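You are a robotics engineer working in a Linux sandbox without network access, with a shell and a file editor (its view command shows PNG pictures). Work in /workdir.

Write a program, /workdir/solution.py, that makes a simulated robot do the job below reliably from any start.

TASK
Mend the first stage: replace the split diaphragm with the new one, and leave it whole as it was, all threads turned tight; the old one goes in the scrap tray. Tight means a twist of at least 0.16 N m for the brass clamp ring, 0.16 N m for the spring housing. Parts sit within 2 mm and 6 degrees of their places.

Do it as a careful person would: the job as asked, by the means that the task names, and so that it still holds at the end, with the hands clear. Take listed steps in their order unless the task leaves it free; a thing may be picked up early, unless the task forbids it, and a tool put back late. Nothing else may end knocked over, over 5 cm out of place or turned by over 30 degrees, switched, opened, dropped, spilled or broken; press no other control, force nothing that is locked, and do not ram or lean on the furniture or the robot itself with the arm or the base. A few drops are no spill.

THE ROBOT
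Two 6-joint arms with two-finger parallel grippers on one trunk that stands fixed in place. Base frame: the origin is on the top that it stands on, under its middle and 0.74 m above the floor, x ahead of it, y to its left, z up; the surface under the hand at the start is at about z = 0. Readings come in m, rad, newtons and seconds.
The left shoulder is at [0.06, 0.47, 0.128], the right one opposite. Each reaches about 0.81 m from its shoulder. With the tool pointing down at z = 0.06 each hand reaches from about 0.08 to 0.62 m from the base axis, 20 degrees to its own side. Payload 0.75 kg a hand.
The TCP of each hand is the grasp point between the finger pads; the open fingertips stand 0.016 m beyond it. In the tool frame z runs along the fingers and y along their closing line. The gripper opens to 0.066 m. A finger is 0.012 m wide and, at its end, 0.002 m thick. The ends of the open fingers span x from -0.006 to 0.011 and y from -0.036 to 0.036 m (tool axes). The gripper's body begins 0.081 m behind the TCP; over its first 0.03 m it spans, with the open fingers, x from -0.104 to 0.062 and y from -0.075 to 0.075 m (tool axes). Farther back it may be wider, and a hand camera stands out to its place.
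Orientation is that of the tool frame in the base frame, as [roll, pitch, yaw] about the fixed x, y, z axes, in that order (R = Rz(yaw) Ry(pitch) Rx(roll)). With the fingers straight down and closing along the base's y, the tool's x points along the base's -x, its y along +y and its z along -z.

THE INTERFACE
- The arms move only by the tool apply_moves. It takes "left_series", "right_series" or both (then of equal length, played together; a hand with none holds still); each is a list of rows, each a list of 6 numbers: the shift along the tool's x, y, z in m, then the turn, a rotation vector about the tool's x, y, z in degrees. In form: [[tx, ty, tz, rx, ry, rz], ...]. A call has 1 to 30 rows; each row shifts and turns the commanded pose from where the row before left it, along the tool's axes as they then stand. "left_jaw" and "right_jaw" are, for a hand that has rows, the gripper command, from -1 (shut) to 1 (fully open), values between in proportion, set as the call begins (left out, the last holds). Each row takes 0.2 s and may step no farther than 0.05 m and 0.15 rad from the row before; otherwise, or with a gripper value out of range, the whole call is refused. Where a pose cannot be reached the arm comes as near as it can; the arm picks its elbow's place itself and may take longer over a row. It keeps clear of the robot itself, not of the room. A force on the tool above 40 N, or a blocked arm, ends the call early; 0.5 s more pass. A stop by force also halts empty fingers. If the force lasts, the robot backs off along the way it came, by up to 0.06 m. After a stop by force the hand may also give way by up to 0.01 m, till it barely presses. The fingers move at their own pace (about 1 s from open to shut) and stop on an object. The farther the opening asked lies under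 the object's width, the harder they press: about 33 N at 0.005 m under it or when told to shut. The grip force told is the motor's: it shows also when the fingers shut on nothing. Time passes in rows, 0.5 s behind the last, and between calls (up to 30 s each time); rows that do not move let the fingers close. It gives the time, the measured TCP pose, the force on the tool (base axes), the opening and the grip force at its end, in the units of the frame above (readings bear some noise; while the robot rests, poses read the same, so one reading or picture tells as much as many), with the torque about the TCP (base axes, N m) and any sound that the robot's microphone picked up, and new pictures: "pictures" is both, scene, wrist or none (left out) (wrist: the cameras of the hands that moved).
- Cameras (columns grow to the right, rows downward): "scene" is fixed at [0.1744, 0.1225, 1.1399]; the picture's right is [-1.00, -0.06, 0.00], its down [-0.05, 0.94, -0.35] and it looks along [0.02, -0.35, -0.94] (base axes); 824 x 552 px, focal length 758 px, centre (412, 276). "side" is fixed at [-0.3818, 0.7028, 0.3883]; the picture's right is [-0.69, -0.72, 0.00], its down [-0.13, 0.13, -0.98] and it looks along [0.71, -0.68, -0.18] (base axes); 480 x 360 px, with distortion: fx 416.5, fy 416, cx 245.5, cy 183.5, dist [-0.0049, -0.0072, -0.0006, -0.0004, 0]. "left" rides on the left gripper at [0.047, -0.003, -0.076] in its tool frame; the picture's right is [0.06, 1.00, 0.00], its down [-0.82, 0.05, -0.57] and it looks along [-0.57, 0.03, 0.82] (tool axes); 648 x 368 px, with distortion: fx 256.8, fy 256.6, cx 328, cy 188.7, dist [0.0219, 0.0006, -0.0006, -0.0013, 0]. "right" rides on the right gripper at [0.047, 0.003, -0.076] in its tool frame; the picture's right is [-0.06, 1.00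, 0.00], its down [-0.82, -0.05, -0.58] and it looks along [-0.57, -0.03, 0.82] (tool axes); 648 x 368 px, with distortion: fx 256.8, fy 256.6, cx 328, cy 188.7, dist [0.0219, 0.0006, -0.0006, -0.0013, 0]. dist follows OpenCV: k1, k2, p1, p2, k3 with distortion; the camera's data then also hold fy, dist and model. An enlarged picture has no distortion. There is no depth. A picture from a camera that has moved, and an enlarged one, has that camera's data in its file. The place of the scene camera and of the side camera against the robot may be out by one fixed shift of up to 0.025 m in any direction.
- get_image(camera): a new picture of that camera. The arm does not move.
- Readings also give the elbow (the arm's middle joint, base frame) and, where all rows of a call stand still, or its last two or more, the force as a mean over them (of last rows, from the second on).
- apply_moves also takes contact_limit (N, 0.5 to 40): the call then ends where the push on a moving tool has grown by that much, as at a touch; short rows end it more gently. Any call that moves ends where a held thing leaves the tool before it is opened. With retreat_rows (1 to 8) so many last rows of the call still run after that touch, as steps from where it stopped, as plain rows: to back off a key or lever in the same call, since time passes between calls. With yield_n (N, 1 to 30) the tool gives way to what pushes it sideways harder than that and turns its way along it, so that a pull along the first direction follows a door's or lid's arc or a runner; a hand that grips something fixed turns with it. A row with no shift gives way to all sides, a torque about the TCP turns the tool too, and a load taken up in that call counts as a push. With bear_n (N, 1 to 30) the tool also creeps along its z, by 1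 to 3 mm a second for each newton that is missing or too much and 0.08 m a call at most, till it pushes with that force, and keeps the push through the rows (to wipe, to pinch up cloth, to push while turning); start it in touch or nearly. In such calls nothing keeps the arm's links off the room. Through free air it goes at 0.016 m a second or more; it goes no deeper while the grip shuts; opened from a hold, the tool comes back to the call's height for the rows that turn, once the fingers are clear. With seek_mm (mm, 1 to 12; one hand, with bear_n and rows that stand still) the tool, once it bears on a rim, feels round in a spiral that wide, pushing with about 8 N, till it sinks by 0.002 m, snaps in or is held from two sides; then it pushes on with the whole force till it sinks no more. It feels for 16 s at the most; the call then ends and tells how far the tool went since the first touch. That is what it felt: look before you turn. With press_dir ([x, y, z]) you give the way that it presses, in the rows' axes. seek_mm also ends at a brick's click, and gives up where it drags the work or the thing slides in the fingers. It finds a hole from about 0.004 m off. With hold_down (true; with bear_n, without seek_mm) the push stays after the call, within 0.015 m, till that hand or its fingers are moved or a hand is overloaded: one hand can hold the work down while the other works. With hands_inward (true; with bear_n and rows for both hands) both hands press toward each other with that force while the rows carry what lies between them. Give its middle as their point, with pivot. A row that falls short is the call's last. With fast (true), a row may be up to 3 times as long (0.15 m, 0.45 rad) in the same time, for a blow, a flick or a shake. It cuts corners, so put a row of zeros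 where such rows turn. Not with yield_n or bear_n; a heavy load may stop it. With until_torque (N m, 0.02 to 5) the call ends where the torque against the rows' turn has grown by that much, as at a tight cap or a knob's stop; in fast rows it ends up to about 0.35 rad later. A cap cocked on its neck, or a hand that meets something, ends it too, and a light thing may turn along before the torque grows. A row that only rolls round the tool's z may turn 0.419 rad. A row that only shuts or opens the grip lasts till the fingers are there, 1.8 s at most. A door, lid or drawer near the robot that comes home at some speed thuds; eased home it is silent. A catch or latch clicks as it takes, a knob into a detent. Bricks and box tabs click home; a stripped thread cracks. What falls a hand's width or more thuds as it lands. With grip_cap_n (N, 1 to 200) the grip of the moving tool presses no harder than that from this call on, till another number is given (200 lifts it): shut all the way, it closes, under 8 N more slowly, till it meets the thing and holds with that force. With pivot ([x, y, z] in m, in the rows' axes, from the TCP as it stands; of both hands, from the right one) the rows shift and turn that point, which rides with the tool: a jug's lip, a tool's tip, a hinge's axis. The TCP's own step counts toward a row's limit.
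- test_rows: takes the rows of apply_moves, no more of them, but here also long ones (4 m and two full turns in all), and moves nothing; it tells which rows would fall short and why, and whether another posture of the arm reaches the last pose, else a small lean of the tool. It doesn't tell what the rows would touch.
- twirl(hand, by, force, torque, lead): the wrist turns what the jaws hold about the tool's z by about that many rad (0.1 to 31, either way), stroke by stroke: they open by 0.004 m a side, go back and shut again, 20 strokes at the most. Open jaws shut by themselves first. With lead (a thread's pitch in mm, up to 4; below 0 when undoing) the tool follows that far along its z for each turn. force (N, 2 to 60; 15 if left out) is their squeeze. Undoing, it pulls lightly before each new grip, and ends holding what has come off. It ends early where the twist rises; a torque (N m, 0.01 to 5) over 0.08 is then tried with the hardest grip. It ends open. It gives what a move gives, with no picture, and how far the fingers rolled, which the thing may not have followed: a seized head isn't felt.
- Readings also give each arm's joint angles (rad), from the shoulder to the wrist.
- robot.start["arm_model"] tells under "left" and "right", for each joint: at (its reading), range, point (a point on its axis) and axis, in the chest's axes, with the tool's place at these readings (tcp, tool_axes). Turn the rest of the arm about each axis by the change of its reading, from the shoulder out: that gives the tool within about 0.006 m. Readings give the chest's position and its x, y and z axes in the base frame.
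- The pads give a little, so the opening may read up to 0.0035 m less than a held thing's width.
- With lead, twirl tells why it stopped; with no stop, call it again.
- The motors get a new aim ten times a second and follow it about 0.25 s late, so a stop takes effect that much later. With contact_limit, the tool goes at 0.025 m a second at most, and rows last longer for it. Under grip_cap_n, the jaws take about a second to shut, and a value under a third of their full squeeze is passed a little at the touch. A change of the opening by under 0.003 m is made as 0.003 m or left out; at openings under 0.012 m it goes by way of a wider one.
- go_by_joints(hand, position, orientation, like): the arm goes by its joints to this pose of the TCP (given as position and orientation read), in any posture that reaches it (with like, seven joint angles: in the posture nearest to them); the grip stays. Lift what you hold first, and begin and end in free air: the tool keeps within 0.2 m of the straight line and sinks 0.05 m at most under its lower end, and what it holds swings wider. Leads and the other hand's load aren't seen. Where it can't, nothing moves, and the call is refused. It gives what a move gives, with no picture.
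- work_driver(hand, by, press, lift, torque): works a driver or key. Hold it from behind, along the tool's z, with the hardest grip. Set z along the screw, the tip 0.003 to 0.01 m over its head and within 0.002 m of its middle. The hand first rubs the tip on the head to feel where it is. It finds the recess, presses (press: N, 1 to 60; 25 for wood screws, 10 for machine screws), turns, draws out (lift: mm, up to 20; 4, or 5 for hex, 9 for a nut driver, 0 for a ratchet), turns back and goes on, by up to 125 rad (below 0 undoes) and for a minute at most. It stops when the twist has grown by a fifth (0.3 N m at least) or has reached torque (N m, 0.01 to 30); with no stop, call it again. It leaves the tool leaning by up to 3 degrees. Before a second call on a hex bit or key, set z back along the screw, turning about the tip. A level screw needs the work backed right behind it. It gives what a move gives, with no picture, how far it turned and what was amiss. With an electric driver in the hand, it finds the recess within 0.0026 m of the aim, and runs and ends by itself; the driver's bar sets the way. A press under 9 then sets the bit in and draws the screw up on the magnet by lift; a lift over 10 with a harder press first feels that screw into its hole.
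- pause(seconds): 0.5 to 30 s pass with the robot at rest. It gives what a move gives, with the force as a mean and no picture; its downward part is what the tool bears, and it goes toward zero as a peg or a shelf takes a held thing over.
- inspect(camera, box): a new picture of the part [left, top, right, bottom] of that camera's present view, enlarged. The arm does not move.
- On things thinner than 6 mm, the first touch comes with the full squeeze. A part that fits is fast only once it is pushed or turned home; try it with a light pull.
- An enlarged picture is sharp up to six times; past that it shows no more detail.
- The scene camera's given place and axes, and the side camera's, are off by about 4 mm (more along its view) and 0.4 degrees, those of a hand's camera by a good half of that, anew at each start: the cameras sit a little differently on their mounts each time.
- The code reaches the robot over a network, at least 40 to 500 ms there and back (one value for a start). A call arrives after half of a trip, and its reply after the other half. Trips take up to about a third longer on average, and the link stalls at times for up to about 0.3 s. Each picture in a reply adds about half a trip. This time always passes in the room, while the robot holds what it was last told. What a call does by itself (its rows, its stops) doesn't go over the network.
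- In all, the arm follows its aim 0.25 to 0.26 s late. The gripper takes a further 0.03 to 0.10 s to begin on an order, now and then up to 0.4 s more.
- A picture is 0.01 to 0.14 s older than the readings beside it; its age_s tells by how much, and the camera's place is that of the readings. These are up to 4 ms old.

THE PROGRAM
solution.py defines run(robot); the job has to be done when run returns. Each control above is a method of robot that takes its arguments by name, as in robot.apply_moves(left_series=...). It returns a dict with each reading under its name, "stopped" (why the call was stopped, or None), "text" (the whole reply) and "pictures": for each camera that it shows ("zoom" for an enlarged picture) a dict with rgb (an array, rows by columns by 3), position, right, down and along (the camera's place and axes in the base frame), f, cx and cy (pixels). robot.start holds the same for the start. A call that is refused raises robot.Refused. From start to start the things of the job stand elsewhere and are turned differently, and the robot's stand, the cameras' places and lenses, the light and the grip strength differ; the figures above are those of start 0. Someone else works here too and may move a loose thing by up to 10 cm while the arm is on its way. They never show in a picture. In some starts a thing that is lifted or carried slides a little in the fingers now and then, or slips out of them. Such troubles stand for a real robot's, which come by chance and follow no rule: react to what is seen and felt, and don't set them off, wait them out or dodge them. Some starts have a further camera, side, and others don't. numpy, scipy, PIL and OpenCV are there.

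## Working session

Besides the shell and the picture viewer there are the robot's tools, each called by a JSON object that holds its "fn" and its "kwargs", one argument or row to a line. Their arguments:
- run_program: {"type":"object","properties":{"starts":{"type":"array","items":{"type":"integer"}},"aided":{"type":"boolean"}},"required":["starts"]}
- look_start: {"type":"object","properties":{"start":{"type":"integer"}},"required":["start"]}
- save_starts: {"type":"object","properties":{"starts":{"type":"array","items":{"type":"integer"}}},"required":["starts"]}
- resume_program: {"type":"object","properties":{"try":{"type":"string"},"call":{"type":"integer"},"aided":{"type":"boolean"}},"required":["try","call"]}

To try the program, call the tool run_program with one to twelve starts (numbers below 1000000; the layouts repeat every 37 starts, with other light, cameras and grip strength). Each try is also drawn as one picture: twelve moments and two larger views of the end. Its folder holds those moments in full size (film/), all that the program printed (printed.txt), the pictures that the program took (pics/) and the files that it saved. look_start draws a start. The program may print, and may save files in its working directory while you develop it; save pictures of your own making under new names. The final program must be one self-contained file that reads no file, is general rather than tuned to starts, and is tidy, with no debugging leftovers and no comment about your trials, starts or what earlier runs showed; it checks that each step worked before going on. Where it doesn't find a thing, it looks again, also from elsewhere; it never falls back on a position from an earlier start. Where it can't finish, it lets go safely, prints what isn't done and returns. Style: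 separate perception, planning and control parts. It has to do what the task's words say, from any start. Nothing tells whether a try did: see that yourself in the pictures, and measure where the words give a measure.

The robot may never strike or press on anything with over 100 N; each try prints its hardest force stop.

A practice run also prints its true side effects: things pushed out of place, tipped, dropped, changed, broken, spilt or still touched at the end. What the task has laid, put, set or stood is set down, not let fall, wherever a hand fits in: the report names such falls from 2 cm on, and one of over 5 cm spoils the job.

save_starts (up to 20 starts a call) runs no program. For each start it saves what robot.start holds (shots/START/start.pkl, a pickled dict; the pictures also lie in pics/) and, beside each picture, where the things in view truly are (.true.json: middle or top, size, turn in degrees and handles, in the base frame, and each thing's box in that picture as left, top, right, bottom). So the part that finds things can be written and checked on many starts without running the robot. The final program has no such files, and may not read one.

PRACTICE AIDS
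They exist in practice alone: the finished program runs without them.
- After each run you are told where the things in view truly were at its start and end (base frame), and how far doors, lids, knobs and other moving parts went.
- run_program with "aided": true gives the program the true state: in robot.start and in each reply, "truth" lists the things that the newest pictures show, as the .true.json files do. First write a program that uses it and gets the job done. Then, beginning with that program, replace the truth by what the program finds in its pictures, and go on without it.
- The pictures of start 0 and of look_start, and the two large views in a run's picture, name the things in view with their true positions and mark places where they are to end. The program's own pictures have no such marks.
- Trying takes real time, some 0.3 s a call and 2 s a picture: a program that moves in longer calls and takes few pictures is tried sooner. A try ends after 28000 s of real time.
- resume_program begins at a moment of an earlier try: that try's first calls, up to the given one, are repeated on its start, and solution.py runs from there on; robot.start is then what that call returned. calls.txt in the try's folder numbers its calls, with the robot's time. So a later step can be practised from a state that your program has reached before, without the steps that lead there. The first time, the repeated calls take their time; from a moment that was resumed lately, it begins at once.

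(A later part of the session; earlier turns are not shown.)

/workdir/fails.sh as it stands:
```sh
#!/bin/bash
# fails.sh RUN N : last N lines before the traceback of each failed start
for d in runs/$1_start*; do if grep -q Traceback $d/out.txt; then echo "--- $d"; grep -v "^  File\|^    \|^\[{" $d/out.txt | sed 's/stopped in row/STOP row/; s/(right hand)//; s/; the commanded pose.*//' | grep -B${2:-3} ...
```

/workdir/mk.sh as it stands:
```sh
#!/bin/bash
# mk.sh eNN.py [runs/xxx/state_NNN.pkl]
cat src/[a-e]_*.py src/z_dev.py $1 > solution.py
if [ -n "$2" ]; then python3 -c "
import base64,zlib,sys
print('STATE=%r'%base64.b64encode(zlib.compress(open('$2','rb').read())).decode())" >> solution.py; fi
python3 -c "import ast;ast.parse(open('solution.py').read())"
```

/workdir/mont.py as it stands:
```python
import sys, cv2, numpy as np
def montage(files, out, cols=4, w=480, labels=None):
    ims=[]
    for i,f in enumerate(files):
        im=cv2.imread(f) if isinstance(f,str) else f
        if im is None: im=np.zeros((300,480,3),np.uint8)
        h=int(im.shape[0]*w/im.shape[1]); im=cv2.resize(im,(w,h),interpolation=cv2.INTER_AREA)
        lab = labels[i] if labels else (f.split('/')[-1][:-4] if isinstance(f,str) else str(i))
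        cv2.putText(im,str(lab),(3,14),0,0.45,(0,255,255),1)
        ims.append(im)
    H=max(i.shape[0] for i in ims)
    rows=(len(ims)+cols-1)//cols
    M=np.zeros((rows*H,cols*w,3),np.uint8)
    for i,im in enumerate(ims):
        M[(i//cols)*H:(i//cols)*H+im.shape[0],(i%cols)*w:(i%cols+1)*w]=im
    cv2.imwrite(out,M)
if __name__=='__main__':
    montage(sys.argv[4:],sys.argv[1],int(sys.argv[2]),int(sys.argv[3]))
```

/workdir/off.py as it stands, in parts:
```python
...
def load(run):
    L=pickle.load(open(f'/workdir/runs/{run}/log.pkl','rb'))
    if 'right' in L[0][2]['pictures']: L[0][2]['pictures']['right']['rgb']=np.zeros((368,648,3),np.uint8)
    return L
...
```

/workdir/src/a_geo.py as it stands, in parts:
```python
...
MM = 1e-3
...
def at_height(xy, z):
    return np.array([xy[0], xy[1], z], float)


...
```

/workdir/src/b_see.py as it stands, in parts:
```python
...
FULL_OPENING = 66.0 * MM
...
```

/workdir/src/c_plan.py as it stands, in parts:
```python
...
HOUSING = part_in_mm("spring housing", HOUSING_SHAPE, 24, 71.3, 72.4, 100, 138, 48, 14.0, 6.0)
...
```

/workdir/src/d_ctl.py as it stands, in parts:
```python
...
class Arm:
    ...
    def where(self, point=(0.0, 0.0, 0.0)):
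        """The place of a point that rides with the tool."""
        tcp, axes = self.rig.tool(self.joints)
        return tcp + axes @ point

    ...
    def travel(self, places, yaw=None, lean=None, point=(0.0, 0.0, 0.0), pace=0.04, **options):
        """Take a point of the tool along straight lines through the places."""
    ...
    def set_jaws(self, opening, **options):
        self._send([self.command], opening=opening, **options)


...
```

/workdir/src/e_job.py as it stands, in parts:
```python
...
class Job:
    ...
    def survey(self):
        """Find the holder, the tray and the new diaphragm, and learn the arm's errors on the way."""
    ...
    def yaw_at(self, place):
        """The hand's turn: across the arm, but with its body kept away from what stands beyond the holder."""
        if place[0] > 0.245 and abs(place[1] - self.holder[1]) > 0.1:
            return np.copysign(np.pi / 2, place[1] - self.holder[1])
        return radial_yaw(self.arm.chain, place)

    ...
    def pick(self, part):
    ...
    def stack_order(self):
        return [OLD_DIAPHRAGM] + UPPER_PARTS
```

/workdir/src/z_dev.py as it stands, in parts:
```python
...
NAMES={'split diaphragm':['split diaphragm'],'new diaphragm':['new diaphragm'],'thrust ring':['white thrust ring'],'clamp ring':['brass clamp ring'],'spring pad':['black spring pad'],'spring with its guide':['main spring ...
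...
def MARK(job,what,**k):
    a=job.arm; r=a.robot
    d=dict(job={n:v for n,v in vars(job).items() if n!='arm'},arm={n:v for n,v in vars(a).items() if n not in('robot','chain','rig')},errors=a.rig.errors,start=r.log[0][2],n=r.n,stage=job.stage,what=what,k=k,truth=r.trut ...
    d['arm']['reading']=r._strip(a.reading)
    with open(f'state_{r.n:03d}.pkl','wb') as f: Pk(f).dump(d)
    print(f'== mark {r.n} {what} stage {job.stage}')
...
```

```bash
cd /workdir && cat > drift.py <<'E'
from off import *
import re
# radial offset of the held part from the body: by the hand's estimate and by the truth
d='runs/'+sys.argv[1]; name=sys.argv[2]
L=pickle.load(open(d+'/log.pkl','rb')); lines=open(d+'/out.txt').read().split('\n')
F=[f for f in pickle.load(open(d+'/fits.pkl','rb')) if f['part'].startswith(name) and 'insert' in f['by']]
a,b=F[0]['n'],F[-1]['n']; h=F[0]['holder'][:2]*1e3
tn={'spring pad':'black spring pad','spring with':'main spring'}[name]
for l in lines:
    m=re.match(r'\s*#(\d+) ',l)
    if not m or not a<=int(m[1])<=b: continue
    r=L[int(m[1])][2]; tr={t['name']:t for t in r.get('truth',[])}
    off=np.round((np.array(tr[tn]['centre'][:2])-tr['first stage body']['centre'][:2])*1e3).astype(int) if tn in tr else ''
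    p=re.search(r'(p=|tips=| at )\[([^\]]*)\]',l)
    if p: v=np.array(p[2].split(),float); print(m[1],l.split()[1 if 'fit' not in l else 2][-22:],p[1],(v[:2]-h).round(1),v[2],'truth',off,(re.search(r'F=\[[^\]]*\]',l) or [''])[0],(re.search(r'tilt=\[[^\]]*\]',l) or [''])[0])
E
python3 drift.py 022_start8 "spring pad"; python3 drift.py 022_start8 "spring with"; python3 drift.py 022_start14 "spring with"
```

```text
334 rt.sight_in_hand.sight  at  [ 7.3 -1.5] 120.8 truth [ 8 -2]  tilt=[0.4 0.8]
335 insert.approach.step p= [-1.  2.] 113.4 truth [-1  1] F=[8, 5, 1] tilt=[1.1 0.4]
336 insert.approach.step p= [-0.5 -0.4] 107.0 truth [-1 -1] F=[4, 4, 3] tilt=[1.3 0.1]
337 insert.approach.step p= [1.1 1. ] 104.5 truth [1 0] F=[2, 1, 4] tilt=[ 1.7 -0.4]
338 insert.approach.step p= [0.2 0.6] 103.3 truth [0 0] F=[3, 1, 4] tilt=[ 1.7 -0.3]
339 insert.press.step p= [-0.   0.5] 101.7 truth [0 0] F=[1, 2, 5] tilt=[ 1.7 -0.4]
340 insert.press.step p= [0.2 0.7] 98.1 truth [0 0] F=[1, 2, 5] tilt=[ 1.9 -0.6]
341 insert.press.step p= [0.6 1.3] 95.1 truth [0 0] F=[-3, -1, 2] tilt=[ 1.7 -0.3]
342 insert.press.step p= [1.6 1.1] 94.3 truth [1 0] F=[-9, -6, 4] tilt=[ 1.6 -0.1]
343 insert.press.step p= [1.5 0.9] 94.2 truth [1 0] F=[6, 4, 9] tilt=[ 1.8 -0.3]
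344 insert.let_go.relax p= [1.5 0.9] 94.3 truth [1 0] F=[-1, -1, -1] tilt=[ 1.7 -0.4]
345 insert.let_go.set_jaws p= [1.3 1.2] 94.6 truth [1 0] F=[-1, -1, -3] tilt=[ 1.7 -0.4]
346 insert.let_go.lift tips= [7.3 4.8] 127.1 truth [1 0] F=[0, -1, -7] tilt=[ 1.7 -0.6]
347 put_on.insert.set_jaws tips= [8.3 4.2] 127.9 truth [1 0] F=[2, 0, -6] tilt=[ 1.5 -0.9]
349 t.sight_on_stack.sight  at  [0.9 0.7] 94.2 truth [1 0]  tilt=[ 0.1 -0.1]
361 rt.sight_in_hand.sight  at  [1.1 3.8] 132.0 truth [2 4]  tilt=[-0.4  1.4]
362 insert.approach.step p= [ 0.8 -1.3] 123.3 truth [ 1 -1] F=[4, 4, 3] tilt=[0.3 1.1]
363 insert.approach.step p= [1.1 0.7] 120.6 truth [1 0] F=[1, 0, 3] tilt=[0.7 0.6]
364 insert.approach.step p= [1.1 0.7] 116.8 truth [1 0] F=[0, 0, 4] tilt=[0.8 0.4]
365 insert.press.step p= [1.5 1. ] 114.3 truth [2 1] F=[1, 0, 4] tilt=[0.9 0.3]
366 insert.press.step p= [0.6 0.4] 111.2 truth [1 0] F=[1, -2, 4] tilt=[0.9 0.4]
367 insert.press.step p= [0.1 0.3] 108.0 truth [1 0] F=[0, 1, 4] tilt=[0.9 0.5]
368 insert.press.step p= [1.3 0.7] 105.6 truth [2 1] F=[-1, 0, 3] tilt=[0.9 0.5]
369 insert.press.step p= [1.5 1. ] 103.1 truth [2 1] F=[-5, -3, 2] tilt=[0.7 0.8]
370 insert.press.step p= [1.5 1. ] 102.7 truth [2 1] F=[3, 0, 15] tilt=[0.8 0.6]
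371 insert.let_go.relax p= [1.6 1.1] 102.8 truth [2 1] F=[0, -1, -1] tilt=[0.8 0.5]
372 insert.let_go.set_jaws p= [1.6 0.9] 102.8 truth [2 1] F=[1, 1, 1] tilt=[1.  0.6]
373 insert.let_go.lift tips= [3.4 3. ] 152.1 truth [2 1] F=[1, 0, -6] tilt=[1.2 0.2]
374 put_on.insert.set_jaws tips= [3.6 2.8] 153.6 truth [2 1] F=[4, 2, -2] tilt=[ 1.3 -0. ]
376 t.sight_on_stack.sight  at  [1.3 0.7] 102.3 truth [2 1]  tilt=[-0.4  0.7]
372 rt.sight_in_hand.sight  at  [4.1 0.4] 131.1 truth [5 1]  tilt=[0.1 0.9]
373 insert.approach.step p= [-0.   0.7] 126.0 truth [1 1] F=[6, 3, 2] tilt=[0.2 0.9]
374 insert.approach.step p= [1.2 1.3] 120.5 truth [2 1] F=[1, 2, 2] tilt=[0.7 0.2]
375 insert.approach.step p= [0.3 0.4] 116.5 truth [1 1] F=[1, 1, 4] tilt=[0.7 0.2]
376 insert.press.step p= [1.  0.8] 114.7 truth [2 1] F=[-1, 1, 5] tilt=[ 0.9 -0.2]
377 insert.press.step p= [1.3 1.2] 112.9 truth [2 1] F=[0, 0, 4] tilt=[ 0.9 -0.2]
378 insert.press.step p= [-0.7 -0.6] 108.9 truth [0 0] F=[1, 2, 3] tilt=[0.7 0.2]
379 insert.press.step p= [0.9 0.4] 105.7 truth [1 1] F=[-2, -3, 1] tilt=[0.6 0.3]
380 insert.press.step p= [1.6 1.2] 104.6 truth [2 2] F=[1, 0, 4] tilt=[ 0.8 -0.1]
381 insert.press.step p= [0.2 1.2] 102.1 truth [1 2] F=[1, 0, 4] tilt=[0.8 0. ]
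382 insert.press.step p= [0.4 1.3] 101.8 truth [1 2] F=[-10, -5, 6] tilt=[0.8 0. ]
383 insert.press.step p= [1.1 1.5] 101.7 truth [2 2] F=[-10, -7, 8] tilt=[0.9 0.1]
384 insert.press.step p= [1.4 1.7] 101.6 truth [2 2] F=[1, 1, 16] tilt=[1.  0.1]
385 insert.let_go.relax p= [1.3 1.8] 101.8 truth [2 2] F=[2, -1, 2] tilt=[1. 0.]
386 insert.let_go.set_jaws p= [0.9 3.2] 101.7 truth [2 2] F=[2, 0, 2] tilt=[ 1.  -0.1]
387 insert.let_go.lift tips= [5.4 6.9] 148.9 truth [2 2] F=[1, 0, -6] tilt=[ 1.1 -0.1]
388 put_on.insert.set_jaws tips= [5.8 7. ] 149.9 truth [2 2] F=[2, 3, -3] tilt=[ 1.2 -0.2]
390 t.sight_on_stack.sight  at  [0.9 1.3] 102.0 truth [2 2]  tilt=[-1.4  1.7]
```

```bash
cd /workdir && cat > e24.py <<'E'
def main(r):
    job=Job(r); r.job=job; job.stage=0; job.survey(); arm=job.arm
    rng=np.random.default_rng(int(abs(r.start['right_position'][0])*1e4+abs(r.start['right_position'][2])*1e5))
    for i,part in enumerate(job.stack_order()[::-1]):
        job.stage=i+1; job.pick(part)
        spot=job.spots.get(part,job.tray[:2]); high=max(job.top,HOUSING.height)+0.02; now=arm.where(job.point)
        arm.travel(at_height(now,max(high,now[2])),point=job.point)
        goal=at_height(spot,high); now=arm.where(job.point); u=rng.uniform()
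        if u<0.35:
            arm.travel([goal,at_height(spot,rng.uniform(0.05,high))],job.yaw_at(spot),point=job.point); arm.set_jaws(part.width+3*MM)
        else:
            s=rng.uniform(0.15,0.7); arm.travel(now+s*(goal-now),point=job.point,rest=0)
            arm.travel(goal,job.yaw_at(spot),point=job.point,opening=part.width+3*MM)
        job.held=None; at=arm.where()
        arm.travel([at_height(at,0.2),[0.25,-0.5,0.25]],0.0,opening=FULL_OPENING)
        r.pause(seconds=3); r.get_image(camera='scene')
        tr={t['name']:t for t in r.log[-1][2]['truth']}
        print('>>',part.name[:12],'still' if u<0.35 else 'moving',(at[:2]*1e3).round(),[(n.split()[0],[round(v*1e3) for v in tr[n]['centre']],tr[n]['tilt']) if n in tr else (n,None) for n in NAMES[part.name]])
    MARK(job,'end')
E
./mk.sh e24.py
```

```text
(no output)
```

{"fn": "run_program", "kwargs": {
  "starts": [0,1,2,3,5,6,7,8],
  "aided": true
}}

```text
start 0: the program ran to its end; ended at 268 s after 166 calls; force stops 0; side effects: reducer worn was dropped, not set down; picture: runs/024_start0/film.png
truly, at the start (base frame, m): first stage body middle [0.273, -0.318, 0.045], turned -115.0 degrees; new diaphragm middle [0.281, -0.492, 0.023], turned -112.0 degrees; spring housing middle [0.273, -0.318, 0.108], turned -115.0 degrees; reducer scrap top [0.303, -0.118, 0.004], turned -102.0 degrees; orange towel middle [0.248, 0.31, 0.019], its own corners [[0.218, 0.262, 0.003], [0.162, 0.346, 0.003], [0.197, 0.359, 0.04], [0.371, 0.225, 0.003]], 36% lying open; first stage leaflet middle [0.485, -0.27, 0.133], turned -87.0 degrees; new part board middle [0.278, -0.49, 0.009], turned -112.0 degrees
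truly, at the end (base frame, m): first stage body middle [0.272, -0.318, 0.045], turned -114.0 degrees; new diaphragm middle [0.281, -0.492, 0.023], turned -112.0 degrees; white thrust ring middle [0.132, -0.226, 0.004], turned -76.0 degrees; black spring pad middle [0.098, -0.084, 0.008], turned 53.0 degrees; main spring middle [0.08, -0.167, 0.01], turned -91.0 degrees; red spring guide middle [0.061, -0.273, 0.01], turned 41.0 degrees; brass clamp ring middle [0.245, -0.273, 0.028], turned -47.0 degrees; spring housing middle [0.194, -0.075, 0.036], turned 160.0 degrees; split diaphragm middle [0.288, -0.225, 0.006], turned -115.0 degrees; reducer scrap top [0.303, -0.118, 0.004], turned -102.0 degrees; new part board middle [0.278, -0.49, 0.009], turned -112.0 degrees; orange towel middle [0.248, 0.31, 0.019], its own corners [[0.218, 0.262, 0.003], [0.162, 0.346, 0.003], [0.197, 0.359, 0.04], [0.371, 0.225, 0.003]], 36% lying open; first stage leaflet middle [0.485, -0.27, 0.133], turned -87.0 degrees; teal swim shirt middle [0.287, -0.829, 0.032], its own corners (two of the hem, then the upper outer ends) [[0.366, -0.825, 0.001], [0.294, -0.833, 0.001], [0.238, -0.731, 0.001], [0.342, -0.906, 0.001]], the middle of its top edge [0.203, -0.807, 0.005], 21% lying open

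start 1: the program ran to its end; ended at 257 s after 165 calls; force stops 0; side effects: reducer worn was dropped, not set down; picture: runs/024_start1/film.png
truly, at the start (base frame, m): first stage body middle [0.291, -0.348, 0.045], turned -81.0 degrees; new diaphragm middle [0.314, -0.532, 0.023], turned -89.0 degrees; spring housing middle [0.291, -0.348, 0.108], turned -81.0 degrees; reducer scrap top [0.319, -0.114, 0.004], turned -79.0 degrees; first stage leaflet middle [0.508, -0.288, 0.133], turned -93.0 degrees; orange towel middle [0.247, 0.31, 0.019], its own corners [[0.218, 0.262, 0.003], [0.162, 0.346, 0.003], [0.197, 0.359, 0.04], [0.371, 0.226, 0.003]], 36% lying open; scrap tray middle [0.319, -0.114, 0.011], turned -79.0 degrees; new part board middle [0.31, -0.532, 0.009], turned -89.0 degrees
truly, at the end (base frame, m): first stage body middle [0.289, -0.348, 0.045], turned -80.0 degrees; new diaphragm middle [0.314, -0.532, 0.023], turned -89.0 degrees; white thrust ring middle [0.1, -0.3, 0.004], turned -21.0 degrees; black spring pad middle [0.213, -0.172, 0.009], turned -3.0 degrees; main spring middle [0.164, -0.266, 0.014], turned -44.0 degrees; red spring guide middle [0.164, -0.267, 0.03], turned -43.0 degrees; brass clamp ring middle [0.132, -0.164, 0.009], turned -126.0 degrees; spring housing middle [0.27, -0.298, 0.055], turned -33.0 degrees; split diaphragm middle [0.312, -0.203, 0.006], turned -57.0 degrees; reducer scrap top [0.319, -0.114, 0.004], turned -79.0 degrees; new part board middle [0.31, -0.532, 0.009], turned -89.0 degrees; orange towel middle [0.247, 0.31, 0.019], its own corners [[0.218, 0.262, 0.003], [0.162, 0.346, 0.003], [0.197, 0.359, 0.04], [0.371, 0.226, 0.003]], 36% lying open; first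 stage leaflet middle [0.508, -0.288, 0.133], turned -93.0 degrees; teal swim shirt middle [0.287, -0.829, 0.032], its own corners (two of the hem, then the upper outer ends) [[0.366, -0.824, 0.001], [0.294, -0.833, 0.001], [0.238, -0.731, 0.001], [0.342, -0.906, 0.001]], the middle of its top edge [0.203, -0.807, 0.005], 21% lying open

start 2: the program ran to its end; ended at 277 s after 159 calls; force stops 0; side effects: reducer worn was dropped, not set down; picture: runs/024_start2/film.png
truly, at the start (base frame, m): first stage body middle [0.275, -0.31, 0.045], turned -82.0 degrees; new diaphragm middle [0.299, -0.526, 0.023], turned -57.0 degrees; spring housing middle [0.275, -0.31, 0.108], turned -82.0 degrees; reducer scrap top [0.311, -0.133, 0.004], turned -91.0 degrees; orange towel middle [0.248, 0.31, 0.019], its own corners [[0.218, 0.262, 0.003], [0.162, 0.346, 0.003], [0.197, 0.359, 0.04], [0.371, 0.225, 0.003]], 36% lying open; first stage leaflet middle [0.505, -0.304, 0.133], turned -98.0 degrees; scrap tray middle [0.311, -0.133, 0.011], turned -91.0 degrees; new part board middle [0.296, -0.528, 0.009], turned -57.0 degrees
truly, at the end (base frame, m): first stage body middle [0.274, -0.31, 0.045], turned -82.0 degrees; new diaphragm middle [0.299, -0.526, 0.023], turned -57.0 degrees; white thrust ring middle [0.108, -0.291, 0.004], turned -56.0 degrees; black spring pad middle [0.131, -0.185, 0.009], turned -31.0 degrees; main spring middle [0.186, -0.282, 0.01], turned -74.0 degrees; red spring guide middle [-0.016, -0.334, 0.008], turned -76.0 degrees; brass clamp ring middle [0.178, -0.148, 0.009], turned -140.0 degrees; spring housing middle [0.203, -0.088, 0.036], turned -176.0 degrees; split diaphragm middle [0.29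, -0.238, 0.025], turned -72.0 degrees; reducer scrap top [0.311, -0.133, 0.004], turned -91.0 degrees; new part board middle [0.296, -0.528, 0.009], turned -57.0 degrees; orange towel middle [0.248, 0.31, 0.019], its own corners [[0.218, 0.262, 0.003], [0.162, 0.346, 0.003], [0.197, 0.359, 0.04], [0.371, 0.225, 0.003]], 36% lying open; first stage leaflet middle [0.505, -0.304, 0.133], turned -98.0 degrees; teal swim shirt middle [0.287, -0.829, 0.032], its own corners (two of the hem, then the upper outer ends) [[0.366, -0.825, 0.001], [0.294, -0.833, 0.001], [0.238, -0.731, 0.001], [0.342, -0.906, 0.001]], the middle of its top edge [0.203, -0.807, 0.005], 21% lying open; scrap tray middle [0.311, -0.133, 0.011], turned -91.0 degrees

start 3: the program ran to its end; ended at 277 s after 170 calls; force stops 0; side effects: none; picture: runs/024_start3/film.png
truly, at the start (base frame, m): first stage body middle [0.285, -0.335, 0.045], turned -83.0 degrees; new diaphragm middle [0.308, -0.487, 0.023], turned -81.0 degrees; spring housing middle [0.285, -0.335, 0.108], turned -83.0 degrees; reducer scrap top [0.309, -0.126, 0.004], turned -87.0 degrees; first stage leaflet middle [0.506, -0.318, 0.133], turned -85.0 degrees; orange towel middle [0.247, 0.31, 0.019], its own corners [[0.218, 0.262, 0.003], [0.162, 0.346, 0.003], [0.197, 0.359, 0.04], [0.371, 0.226, 0.003]], 36% lying open; new part board middle [0.304, -0.487, 0.009], turned -81.0 degrees; scrap tray middle [0.309, -0.126, 0.011], turned -87.0 degrees
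truly, at the end (base frame, m): first stage body middle [0.285, -0.335, 0.045], turned -83.0 degrees; new diaphragm middle [0.308, -0.487, 0.023], turned -81.0 degrees; white thrust ring middle [0.188, -0.268, 0.004], turned -73.0 degrees; black spring pad middle [0.182, -0.2, 0.009], turned -11.0 degrees; main spring middle [0.198, -0.291, 0.014], turned -89.0 degrees; red spring guide middle [0.198, -0.291, 0.03], turned -87.0 degrees; brass clamp ring middle [0.164, -0.118, 0.009], turned -130.0 degrees; spring housing middle [0.211, -0.059, 0.036], turned -158.0 degrees; split diaphragm middle [0.309, -0.128, 0.01], turned -23.0 degrees; reducer scrap top [0.309, -0.126, 0.004], turned -87.0 degrees; new part board middle [0.304, -0.487, 0.009], turned -81.0 degrees; orange towel middle [0.247, 0.31, 0.019], its own corners [[0.218, 0.262, 0.003], [0.162, 0.346, 0.003], [0.197, 0.359, 0.04], [0.371, 0.226, 0.003]], 36% lying open; first stage leaflet middle [0.506, -0.318, 0.133], turned -85.0 degrees; teal swim shirt middle [0.287, -0.829, 0.032], its own corners (two of the hem, then the upper outer ends) [[0.366, -0.824, 0.001], [0.294, -0.833, 0.001], [0.238, -0.731, 0.001], [0.342, -0.906, 0.001]], the middle of its top edge [0.203, -0.807, 0.005], 21% lying open

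start 5: the program ran to its end; ended at 315 s after 166 calls; force stops 0; side effects: reducer worn was dropped, not set down; picture: runs/024_start5/film.png
truly, at the start (base frame, m): first stage body middle [0.283, -0.334, 0.045], turned -102.0 degrees; new diaphragm middle [0.271, -0.535, 0.023], turned -109.0 degrees; spring housing middle [0.283, -0.334, 0.108], turned -102.0 degrees; reducer scrap top [0.32, -0.135, 0.004], turned -82.0 degrees; first stage leaflet middle [0.493, -0.335, 0.133], turned -91.0 degrees; orange towel middle [0.247, 0.31, 0.019], its own corners [[0.218, 0.262, 0.003], [0.162, 0.346, 0.003], [0.197, 0.359, 0.04], [0.371, 0.226, 0.003]], 36% lying open; new part board middle [0.268, -0.534, 0.009], turned -109.0 degrees
truly, at the end (base frame, m): first stage body middle [0.283, -0.334, 0.045], turned -101.0 degrees; new diaphragm middle [0.271, -0.535, 0.023], turned -109.0 degrees; white thrust ring middle [0.2, -0.239, 0.004], turned -91.0 degrees; black spring pad middle [0.247, -0.263, 0.028], turned -111.0 degrees; main spring middle [0.214, -0.298, 0.014], turned -91.0 degrees; red spring guide middle [0.214, -0.297, 0.03], turned -91.0 degrees; brass clamp ring middle [0.238, -0.225, 0.009], turned -30.0 degrees; spring housing middle [0.353, -0.19, 0.023], turned -132.0 degrees; split diaphragm middle [0.304, -0.216, 0.006], turned -107.0 degrees; reducer scrap top [0.327, -0.094, 0.004], turned -96.0 degrees; new part board middle [0.268, -0.534, 0.009], turned -109.0 degrees; first stage leaflet middle [0.493, -0.335, 0.133], turned -91.0 degrees; orange towel middle [0.247, 0.31, 0.019], its own corners [[0.218, 0.262, 0.003], [0.162, 0.346, 0.003], [0.197, 0.359, 0.04], [0.371, 0.226, 0.003]],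 36% lying open; teal swim shirt middle [0.287, -0.829, 0.032], its own corners (two of the hem, then the upper outer ends) [[0.366, -0.824, 0.001], [0.294, -0.833, 0.001], [0.238, -0.731, 0.001], [0.342, -0.906, 0.001]], the middle of its top edge [0.203, -0.807, 0.005], 21% lying open

start 6: the program ran to its end; ended at 295 s after 166 calls; force stops 0; side effects: reducer worn was dropped, not set down; picture: runs/024_start6/film.png
truly, at the start (base frame, m): first stage body middle [0.278, -0.3, 0.045], turned -110.0 degrees; new diaphragm middle [0.309, -0.493, 0.023], turned -101.0 degrees; spring housing middle [0.278, -0.3, 0.108], turned -110.0 degrees; reducer scrap top [0.303, -0.123, 0.004], turned -87.0 degrees; first stage leaflet middle [0.502, -0.268, 0.133], turned -95.0 degrees; orange towel middle [0.248, 0.31, 0.019], its own corners [[0.218, 0.262, 0.003], [0.162, 0.346, 0.003], [0.197, 0.359, 0.04], [0.371, 0.225, 0.003]], 36% lying open; new part board middle [0.305, -0.492, 0.009], turned -101.0 degrees; scrap tray middle [0.303, -0.123, 0.011], turned -87.0 degrees
truly, at the end (base frame, m): first stage body middle [0.277, -0.3, 0.045], turned -110.0 degrees; new diaphragm middle [0.309, -0.493, 0.023], turned -101.0 degrees; white thrust ring middle [0.15, -0.227, 0.004], turned -115.0 degrees; black spring pad middle [0.181, -0.205, 0.009], turned -120.0 degrees; main spring middle [0.136, -0.057, 0.01], turned -86.0 degrees; red spring guide middle [0.144, -0.389, 0.007], turned 148.0 degrees; brass clamp ring middle [0.22, -0.22, 0.009], turned -42.0 degrees; spring housing middle [0.236, -0.108, 0.023], turned -131.0 degrees; split diaphragm middle [0.296, -0.207, 0.007], turned 125.0 degrees; reducer scrap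 top [0.306, -0.123, 0.004], turned -89.0 degrees; new part board middle [0.305, -0.492, 0.009], turned -101.0 degrees; orange towel middle [0.248, 0.31, 0.019], its own corners [[0.218, 0.262, 0.003], [0.162, 0.346, 0.003], [0.197, 0.359, 0.04], [0.371, 0.225, 0.003]], 36% lying open; first stage leaflet middle [0.502, -0.268, 0.133], turned -95.0 degrees; teal swim shirt middle [0.287, -0.829, 0.032], its own corners (two of the hem, then the upper outer ends) [[0.366, -0.825, 0.001], [0.294, -0.833, 0.001], [0.238, -0.731, 0.001], [0.342, -0.906, 0.001]], the middle of its top edge [0.203, -0.807, 0.005], 21% lying open

start 7: the program ran to its end; ended at 294 s after 167 calls; force stops 0; side effects: reducer worn was dropped, not set down; picture: runs/024_start7/film.png
truly, at the start (base frame, m): first stage body middle [0.273, -0.298, 0.045], turned -99.0 degrees; new diaphragm middle [0.295, -0.514, 0.023], turned -59.0 degrees; spring housing middle [0.273, -0.298, 0.108], turned -99.0 degrees; reducer scrap top [0.31, -0.14, 0.004], turned -90.0 degrees; first stage leaflet middle [0.483, -0.297, 0.133], turned -95.0 degrees; scrap tray middle [0.31, -0.14, 0.011], turned -90.0 degrees; orange towel middle [0.248, 0.31, 0.019], its own corners [[0.218, 0.262, 0.003], [0.162, 0.346, 0.003], [0.197, 0.359, 0.04], [0.371, 0.225, 0.003]], 36% lying open; new part board middle [0.292, -0.516, 0.009], turned -59.0 degrees
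truly, at the end (base frame, m): first stage body middle [0.273, -0.298, 0.045], turned -99.0 degrees; new diaphragm middle [0.295, -0.514, 0.023], turned -59.0 degrees; white thrust ring middle [0.202, -0.254, 0.004], turned 174.0 degrees; black spring pad middle [0.225, -0.234, 0.028], turned -89.0 degrees; main spring middle [0.121, -0.254, 0.014], turned -67.0 degrees; red spring guide middle [0.121, -0.254, 0.03], turned -67.0 degrees; brass clamp ring middle [0.171, -0.12, 0.009], turned -154.0 degrees; spring housing middle [0.246, -0.188, 0.023], turned 85.0 degrees; split diaphragm middle [0.289, -0.23, 0.025], turned -95.0 degrees; reducer scrap top [0.323, -0.135, 0.004], turned -89.0 degrees; new part board middle [0.292, -0.516, 0.009], turned -59.0 degrees; orange towel middle [0.248, 0.31, 0.019], its own corners [[0.218, 0.262, 0.003], [0.162, 0.346, 0.003], [0.197, 0.359, 0.04], [0.371, 0.225, 0.003]], 36% lying open; first stage leaflet middle [0.483, -0.297, 0.133], turned -95.0 degrees; teal swim shirt middle [0.287, -0.829, 0.032], its own corners (two of the hem, then the upper outer ends) [[0.366, -0.825, 0.001], [0.294, -0.833, 0.001], [0.238, -0.731, 0.001], [0.342, -0.906, 0.001]], the middle of its top edge [0.203, -0.807, 0.005], 21% lying open; scrap tray middle [0.323, -0.135, 0.011], turned -89.0 degrees

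start 8: the program ran to its end; ended at 240 s after 149 calls; force stops 0; side effects: reducer body is still touched; picture: runs/024_start8/film.png
truly, at the start (base frame, m): first stage body middle [0.273, -0.301, 0.045], turned -79.0 degrees; new diaphragm middle [0.278, -0.485, 0.023], turned -119.0 degrees; spring housing middle [0.273, -0.301, 0.108], turned -79.0 degrees; reducer scrap top [0.308, -0.132, 0.004], turned -97.0 degrees; first stage leaflet middle [0.495, -0.293, 0.133], turned -85.0 degrees; new part board middle [0.275, -0.483, 0.009], turned -119.0 degrees; orange towel middle [0.247, 0.31, 0.019], its own corners [[0.218, 0.262, 0.003], [0.162, 0.346, 0.003], [0.197, 0.359, 0.04], [0.371, 0.226, 0.003]], 36% lying open; scrap tray middle [0.308, -0.132, 0.011], turned -97.0 degrees
truly, at the end (base frame, m): first stage body middle [0.273, -0.301, 0.045], turned -79.0 degrees; new diaphragm middle [0.278, -0.485, 0.023], turned -119.0 degrees; white thrust ring middle [0.273, -0.301, 0.092], turned -79.0 degrees; black spring pad middle [0.237, -0.221, 0.009], turned 16.0 degrees; main spring middle [0.192, -0.276, 0.014], turned -82.0 degrees; red spring guide middle [0.193, -0.275, 0.03], turned -81.0 degrees; brass clamp ring middle [0.224, -0.186, 0.009], turned -5.0 degrees; spring housing middle [0.139, -0.173, 0.023], turned 27.0 degrees; split diaphragm middle [0.273, -0.301, 0.091], turned -79.0 degrees; reducer scrap top [0.317, -0.111, 0.004], turned -103.0 degrees; new part board middle [0.275, -0.483, 0.009], turned -119.0 degrees; first stage leaflet middle [0.495, -0.293, 0.133], turned -85.0 degrees; scrap tray middle [0.317, -0.111, 0.011], turned -103.0 degrees; orange towel middle [0.247, 0.31, 0.019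], its own corners [[0.218, 0.262, 0.003], [0.162, 0.346, 0.003], [0.197, 0.359, 0.04], [0.371, 0.226, 0.003]], 36% lying open
```

```bash
cd /workdir && grep -h ">>" runs/024_start*/out.txt | sort | cut -c4-130; ./fails.sh 024 14 | cut -c1-170
```

```text
clamp ring moving [ 162. -128.] [('brass', [220, -220, 9], 0)]
clamp ring moving [ 172. -141.] [('brass', [245, -273, 28], 0)]
clamp ring moving [ 200. -109.] [('brass', [238, -225, 9], 0)]
clamp ring moving [198. -99.] [('brass', [224, -186, 9], 0)]
clamp ring still [ 141. -168.] [('brass', [132, -164, 9], 0)]
clamp ring still [ 180. -111.] [('brass', [171, -120, 9], 0)]
clamp ring still [ 180. -123.] [('brass', [164, -118, 9], 0)]
clamp ring still [ 182. -149.] [('brass', [178, -148, 9], 0)]
split diaphr moving [ 302. -105.] [('split', [288, -225, 6], 0)]
split diaphr moving [ 304. -120.] [('split', [296, -207, 7], 133)]
split diaphr moving [ 319. -136.] [('split', [289, -230, 25], 2)]
split diaphr moving [ 322. -129.] [('split', [290, -238, 25], 0)]
split diaphr moving [ 329. -124.] [('split', [312, -203, 6], 0)]
split diaphr moving [ 333. -133.] [('split', [304, -216, 6], 0)]
split diaphr still [ 316. -126.] [('split', [309, -128, 10], 0)]
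spring housi moving [ 212. -108.] [('spring', [272, -298, 55], 0)]
spring housi moving [188. -67.] [('spring', [236, -108, 23], 105)]
spring housi moving [231. -46.] [('spring', [246, -188, 23], 104)]
spring housi moving [239. -51.] [('spring', [353, -190, 23], 105)]
spring housi moving [246. -47.] [('spring', [139, -173, 23], 105)]
spring housi still [191. -70.] [('spring', [194, -75, 36], 0)]
spring housi still [211. -89.] [('spring', [203, -88, 36], 0)]
spring housi still [219. -60.] [('spring', [211, -59, 36], 0)]
spring pad moving [ 154. -167.] [('black', [181, -205, 9], 0)]
spring pad moving [ 170. -148.] [('black', [226, -234, 28], 0)]
spring pad moving [ 194. -147.] [('black', [221, -181, 9], 0)]
spring pad moving [ 209. -165.] [('black', [247, -263, 28], 0)]
spring pad still [ 151. -186.] [('black', [131, -185, 9], 0)]
spring pad still [ 152. -178.] [('black', [98, -84, 8], 112)]
spring pad still [ 201. -178.] [('black', [182, -200, 9], 180)]
spring pad still [ 221. -188.] [('black', [213, -172, 9], 90)]
spring with  moving [ 120. -268.] [('main', [136, -57, 10], 90), ('red', [144, -389, 7], 180)]
spring with  moving [ 121. -267.] [('main', [80, -167, 10], 90), ('red', [61, -273, 10], 90)]
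spring with  moving [ 133. -257.] [('main', [192, -276, 14], 0), ('red', [193, -275, 30], 0)]
spring with  moving [ 142. -236.] [('main', [186, -282, 10], 90), ('red', [-16, -334, 8], 41)]
spring with  moving [ 150. -258.] [('main', [214, -298, 14], 0), ('red', [214, -297, 30], 0)]
spring with  moving [ 151. -254.] [('main', [198, -291, 14], 0), ('red', [198, -291, 30], 0)]
spring with  still [ 131. -247.] [('main', [121, -254, 14], 0), ('red', [121, -254, 30], 0)]
spring with  still [ 164. -267.] [('main', [164, -266, 14], 0), ('red', [164, -267, 30], 0)]
thrust ring moving [ 131. -214.] [('white', [150, -227, 4], 180)]
thrust ring moving [ 149. -185.] [('white', [202, -254, 4], 180)]
thrust ring moving [ 170. -218.] [('white', [188, -268, 4], 180)]
thrust ring moving [ 171. -216.] [('white', [200, -239, 4], 0)]
thrust ring moving [ 183. -225.] [('white', [100, -300, 4], 0)]
thrust ring still [ 124. -277.] [('white', [108, -291, 4], 0)]
thrust ring still [ 131. -218.] [('white', [132, -226, 4], 0)]
--- runs/024_start8
#134 travel t=218 p=[198.3 -99.8 120.1] tilt=[-0.5  0.1] j6=-0.04 F=[-2, -9, -3] Tz=0.01 w=41.0 heard: thud
#135 travel t=222 tips=[ 249.6 -497.7  234.6] tilt=[ 0.8 -0.8] j6=-0.22 F=[-4, 1, -6] Tz=-0.1 w=66.0 
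>> clamp ring moving [198. -99.] [('brass', [224, -186, 9], 0)]
#138 hover.go_over.travel t=229 tips=[ 283.3 -312.5  105.5] tilt=[-0.6 -0.4] j6=-0.04 F=[0, 0, 6] Tz=0.04 w=66.0 
  #139 holder [ 280.3 -312.5] 1.722 n=64
  #140 fit pick.sight_on_stack.sight thrust ring d=[-0.1  0.   0. ] at [ 280.1 -312.5   88. ] tilt=[-0.1  0. ] share=0.72 | white [273, -301, 88] y-79 t0 ; first [273, -3
#141 pick.grip.travel t=231 tips=[ 283.1 -309.9  100.3] tilt=[0.  0.2] j6=-0.05 F=[2, 1, 5] Tz=0.04 w=38.9 
#142 grip.approach.step t=232 tips=[ 283.5 -310.    98. ] tilt=[0.  0.3] j6=-0.05 F=[0, 1, 5] Tz=0.02 w=38.9 
#143 grip.approach.step t=234 tips=[ 283.  -310.4   93.4] tilt=[0.  0.3] j6=-0.06 F=[0, 2, 4] Tz=0.05 w=38.9 
#144 grip.approach.step t=235 tips=[ 283.3 -311.1   91.8] tilt=[0.1 0.3] j6=-0.06 F=[0, 1, 5] Tz=0.03 w=38.9 
#145 grip.approach.step t=236 tips=[ 283.  -309.6   90.8] tilt=[0.1 0.4] j6=-0.06 F=[0, 0, 3] Tz=0.08 w=38.9 
#146 grip.approach.step t=237 tips=[ 284.1 -308.9   93.7] tilt=[-0.   0.5] j6=-0.06 F=[-6, -3, -3] Tz=-0.02 w=38.9 
#147 grip.approach.step t=239 tips=[ 282.4 -310.4   90.8] tilt=[-0.2  0.7] j6=-0.06 F=[3, 2, 2] Tz=0.04 w=38.9 
#148 grip.shut.set_jaws t=240 tips=[ 282.  -311.    89.3] tilt=[-0.1  0.8] j6=-0.05 F=[4, 1, 3] Tz=-0.05 w=30.7 
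<run_path>.Trouble: the fingers did not close on it as they should
```

```bash
cd /workdir && ls runs/024_start5/*.png | tail -3; ls runs/024_start5/c0[01]*; python3 mont.py /tmp/m.png 2 800 $(ls runs/024_start5/*scene.png | tail -1) $(ls runs/024_start0/*scene.png | tail -1) runs/024_start5/c005_zoom.png runs/024_start5/c002_right.png
```

```text
runs/024_start5/c151_zoom.png
runs/024_start5/c166_scene.png
runs/024_start5/film.png
runs/024_start5/c002_right.png
runs/024_start5/c003_zoom.png
runs/024_start5/c005_zoom.png
runs/024_start5/c007_zoom.png
runs/024_start5/c009_zoom.png
runs/024_start5/c011_right.png
runs/024_start5/c012_zoom.png
```

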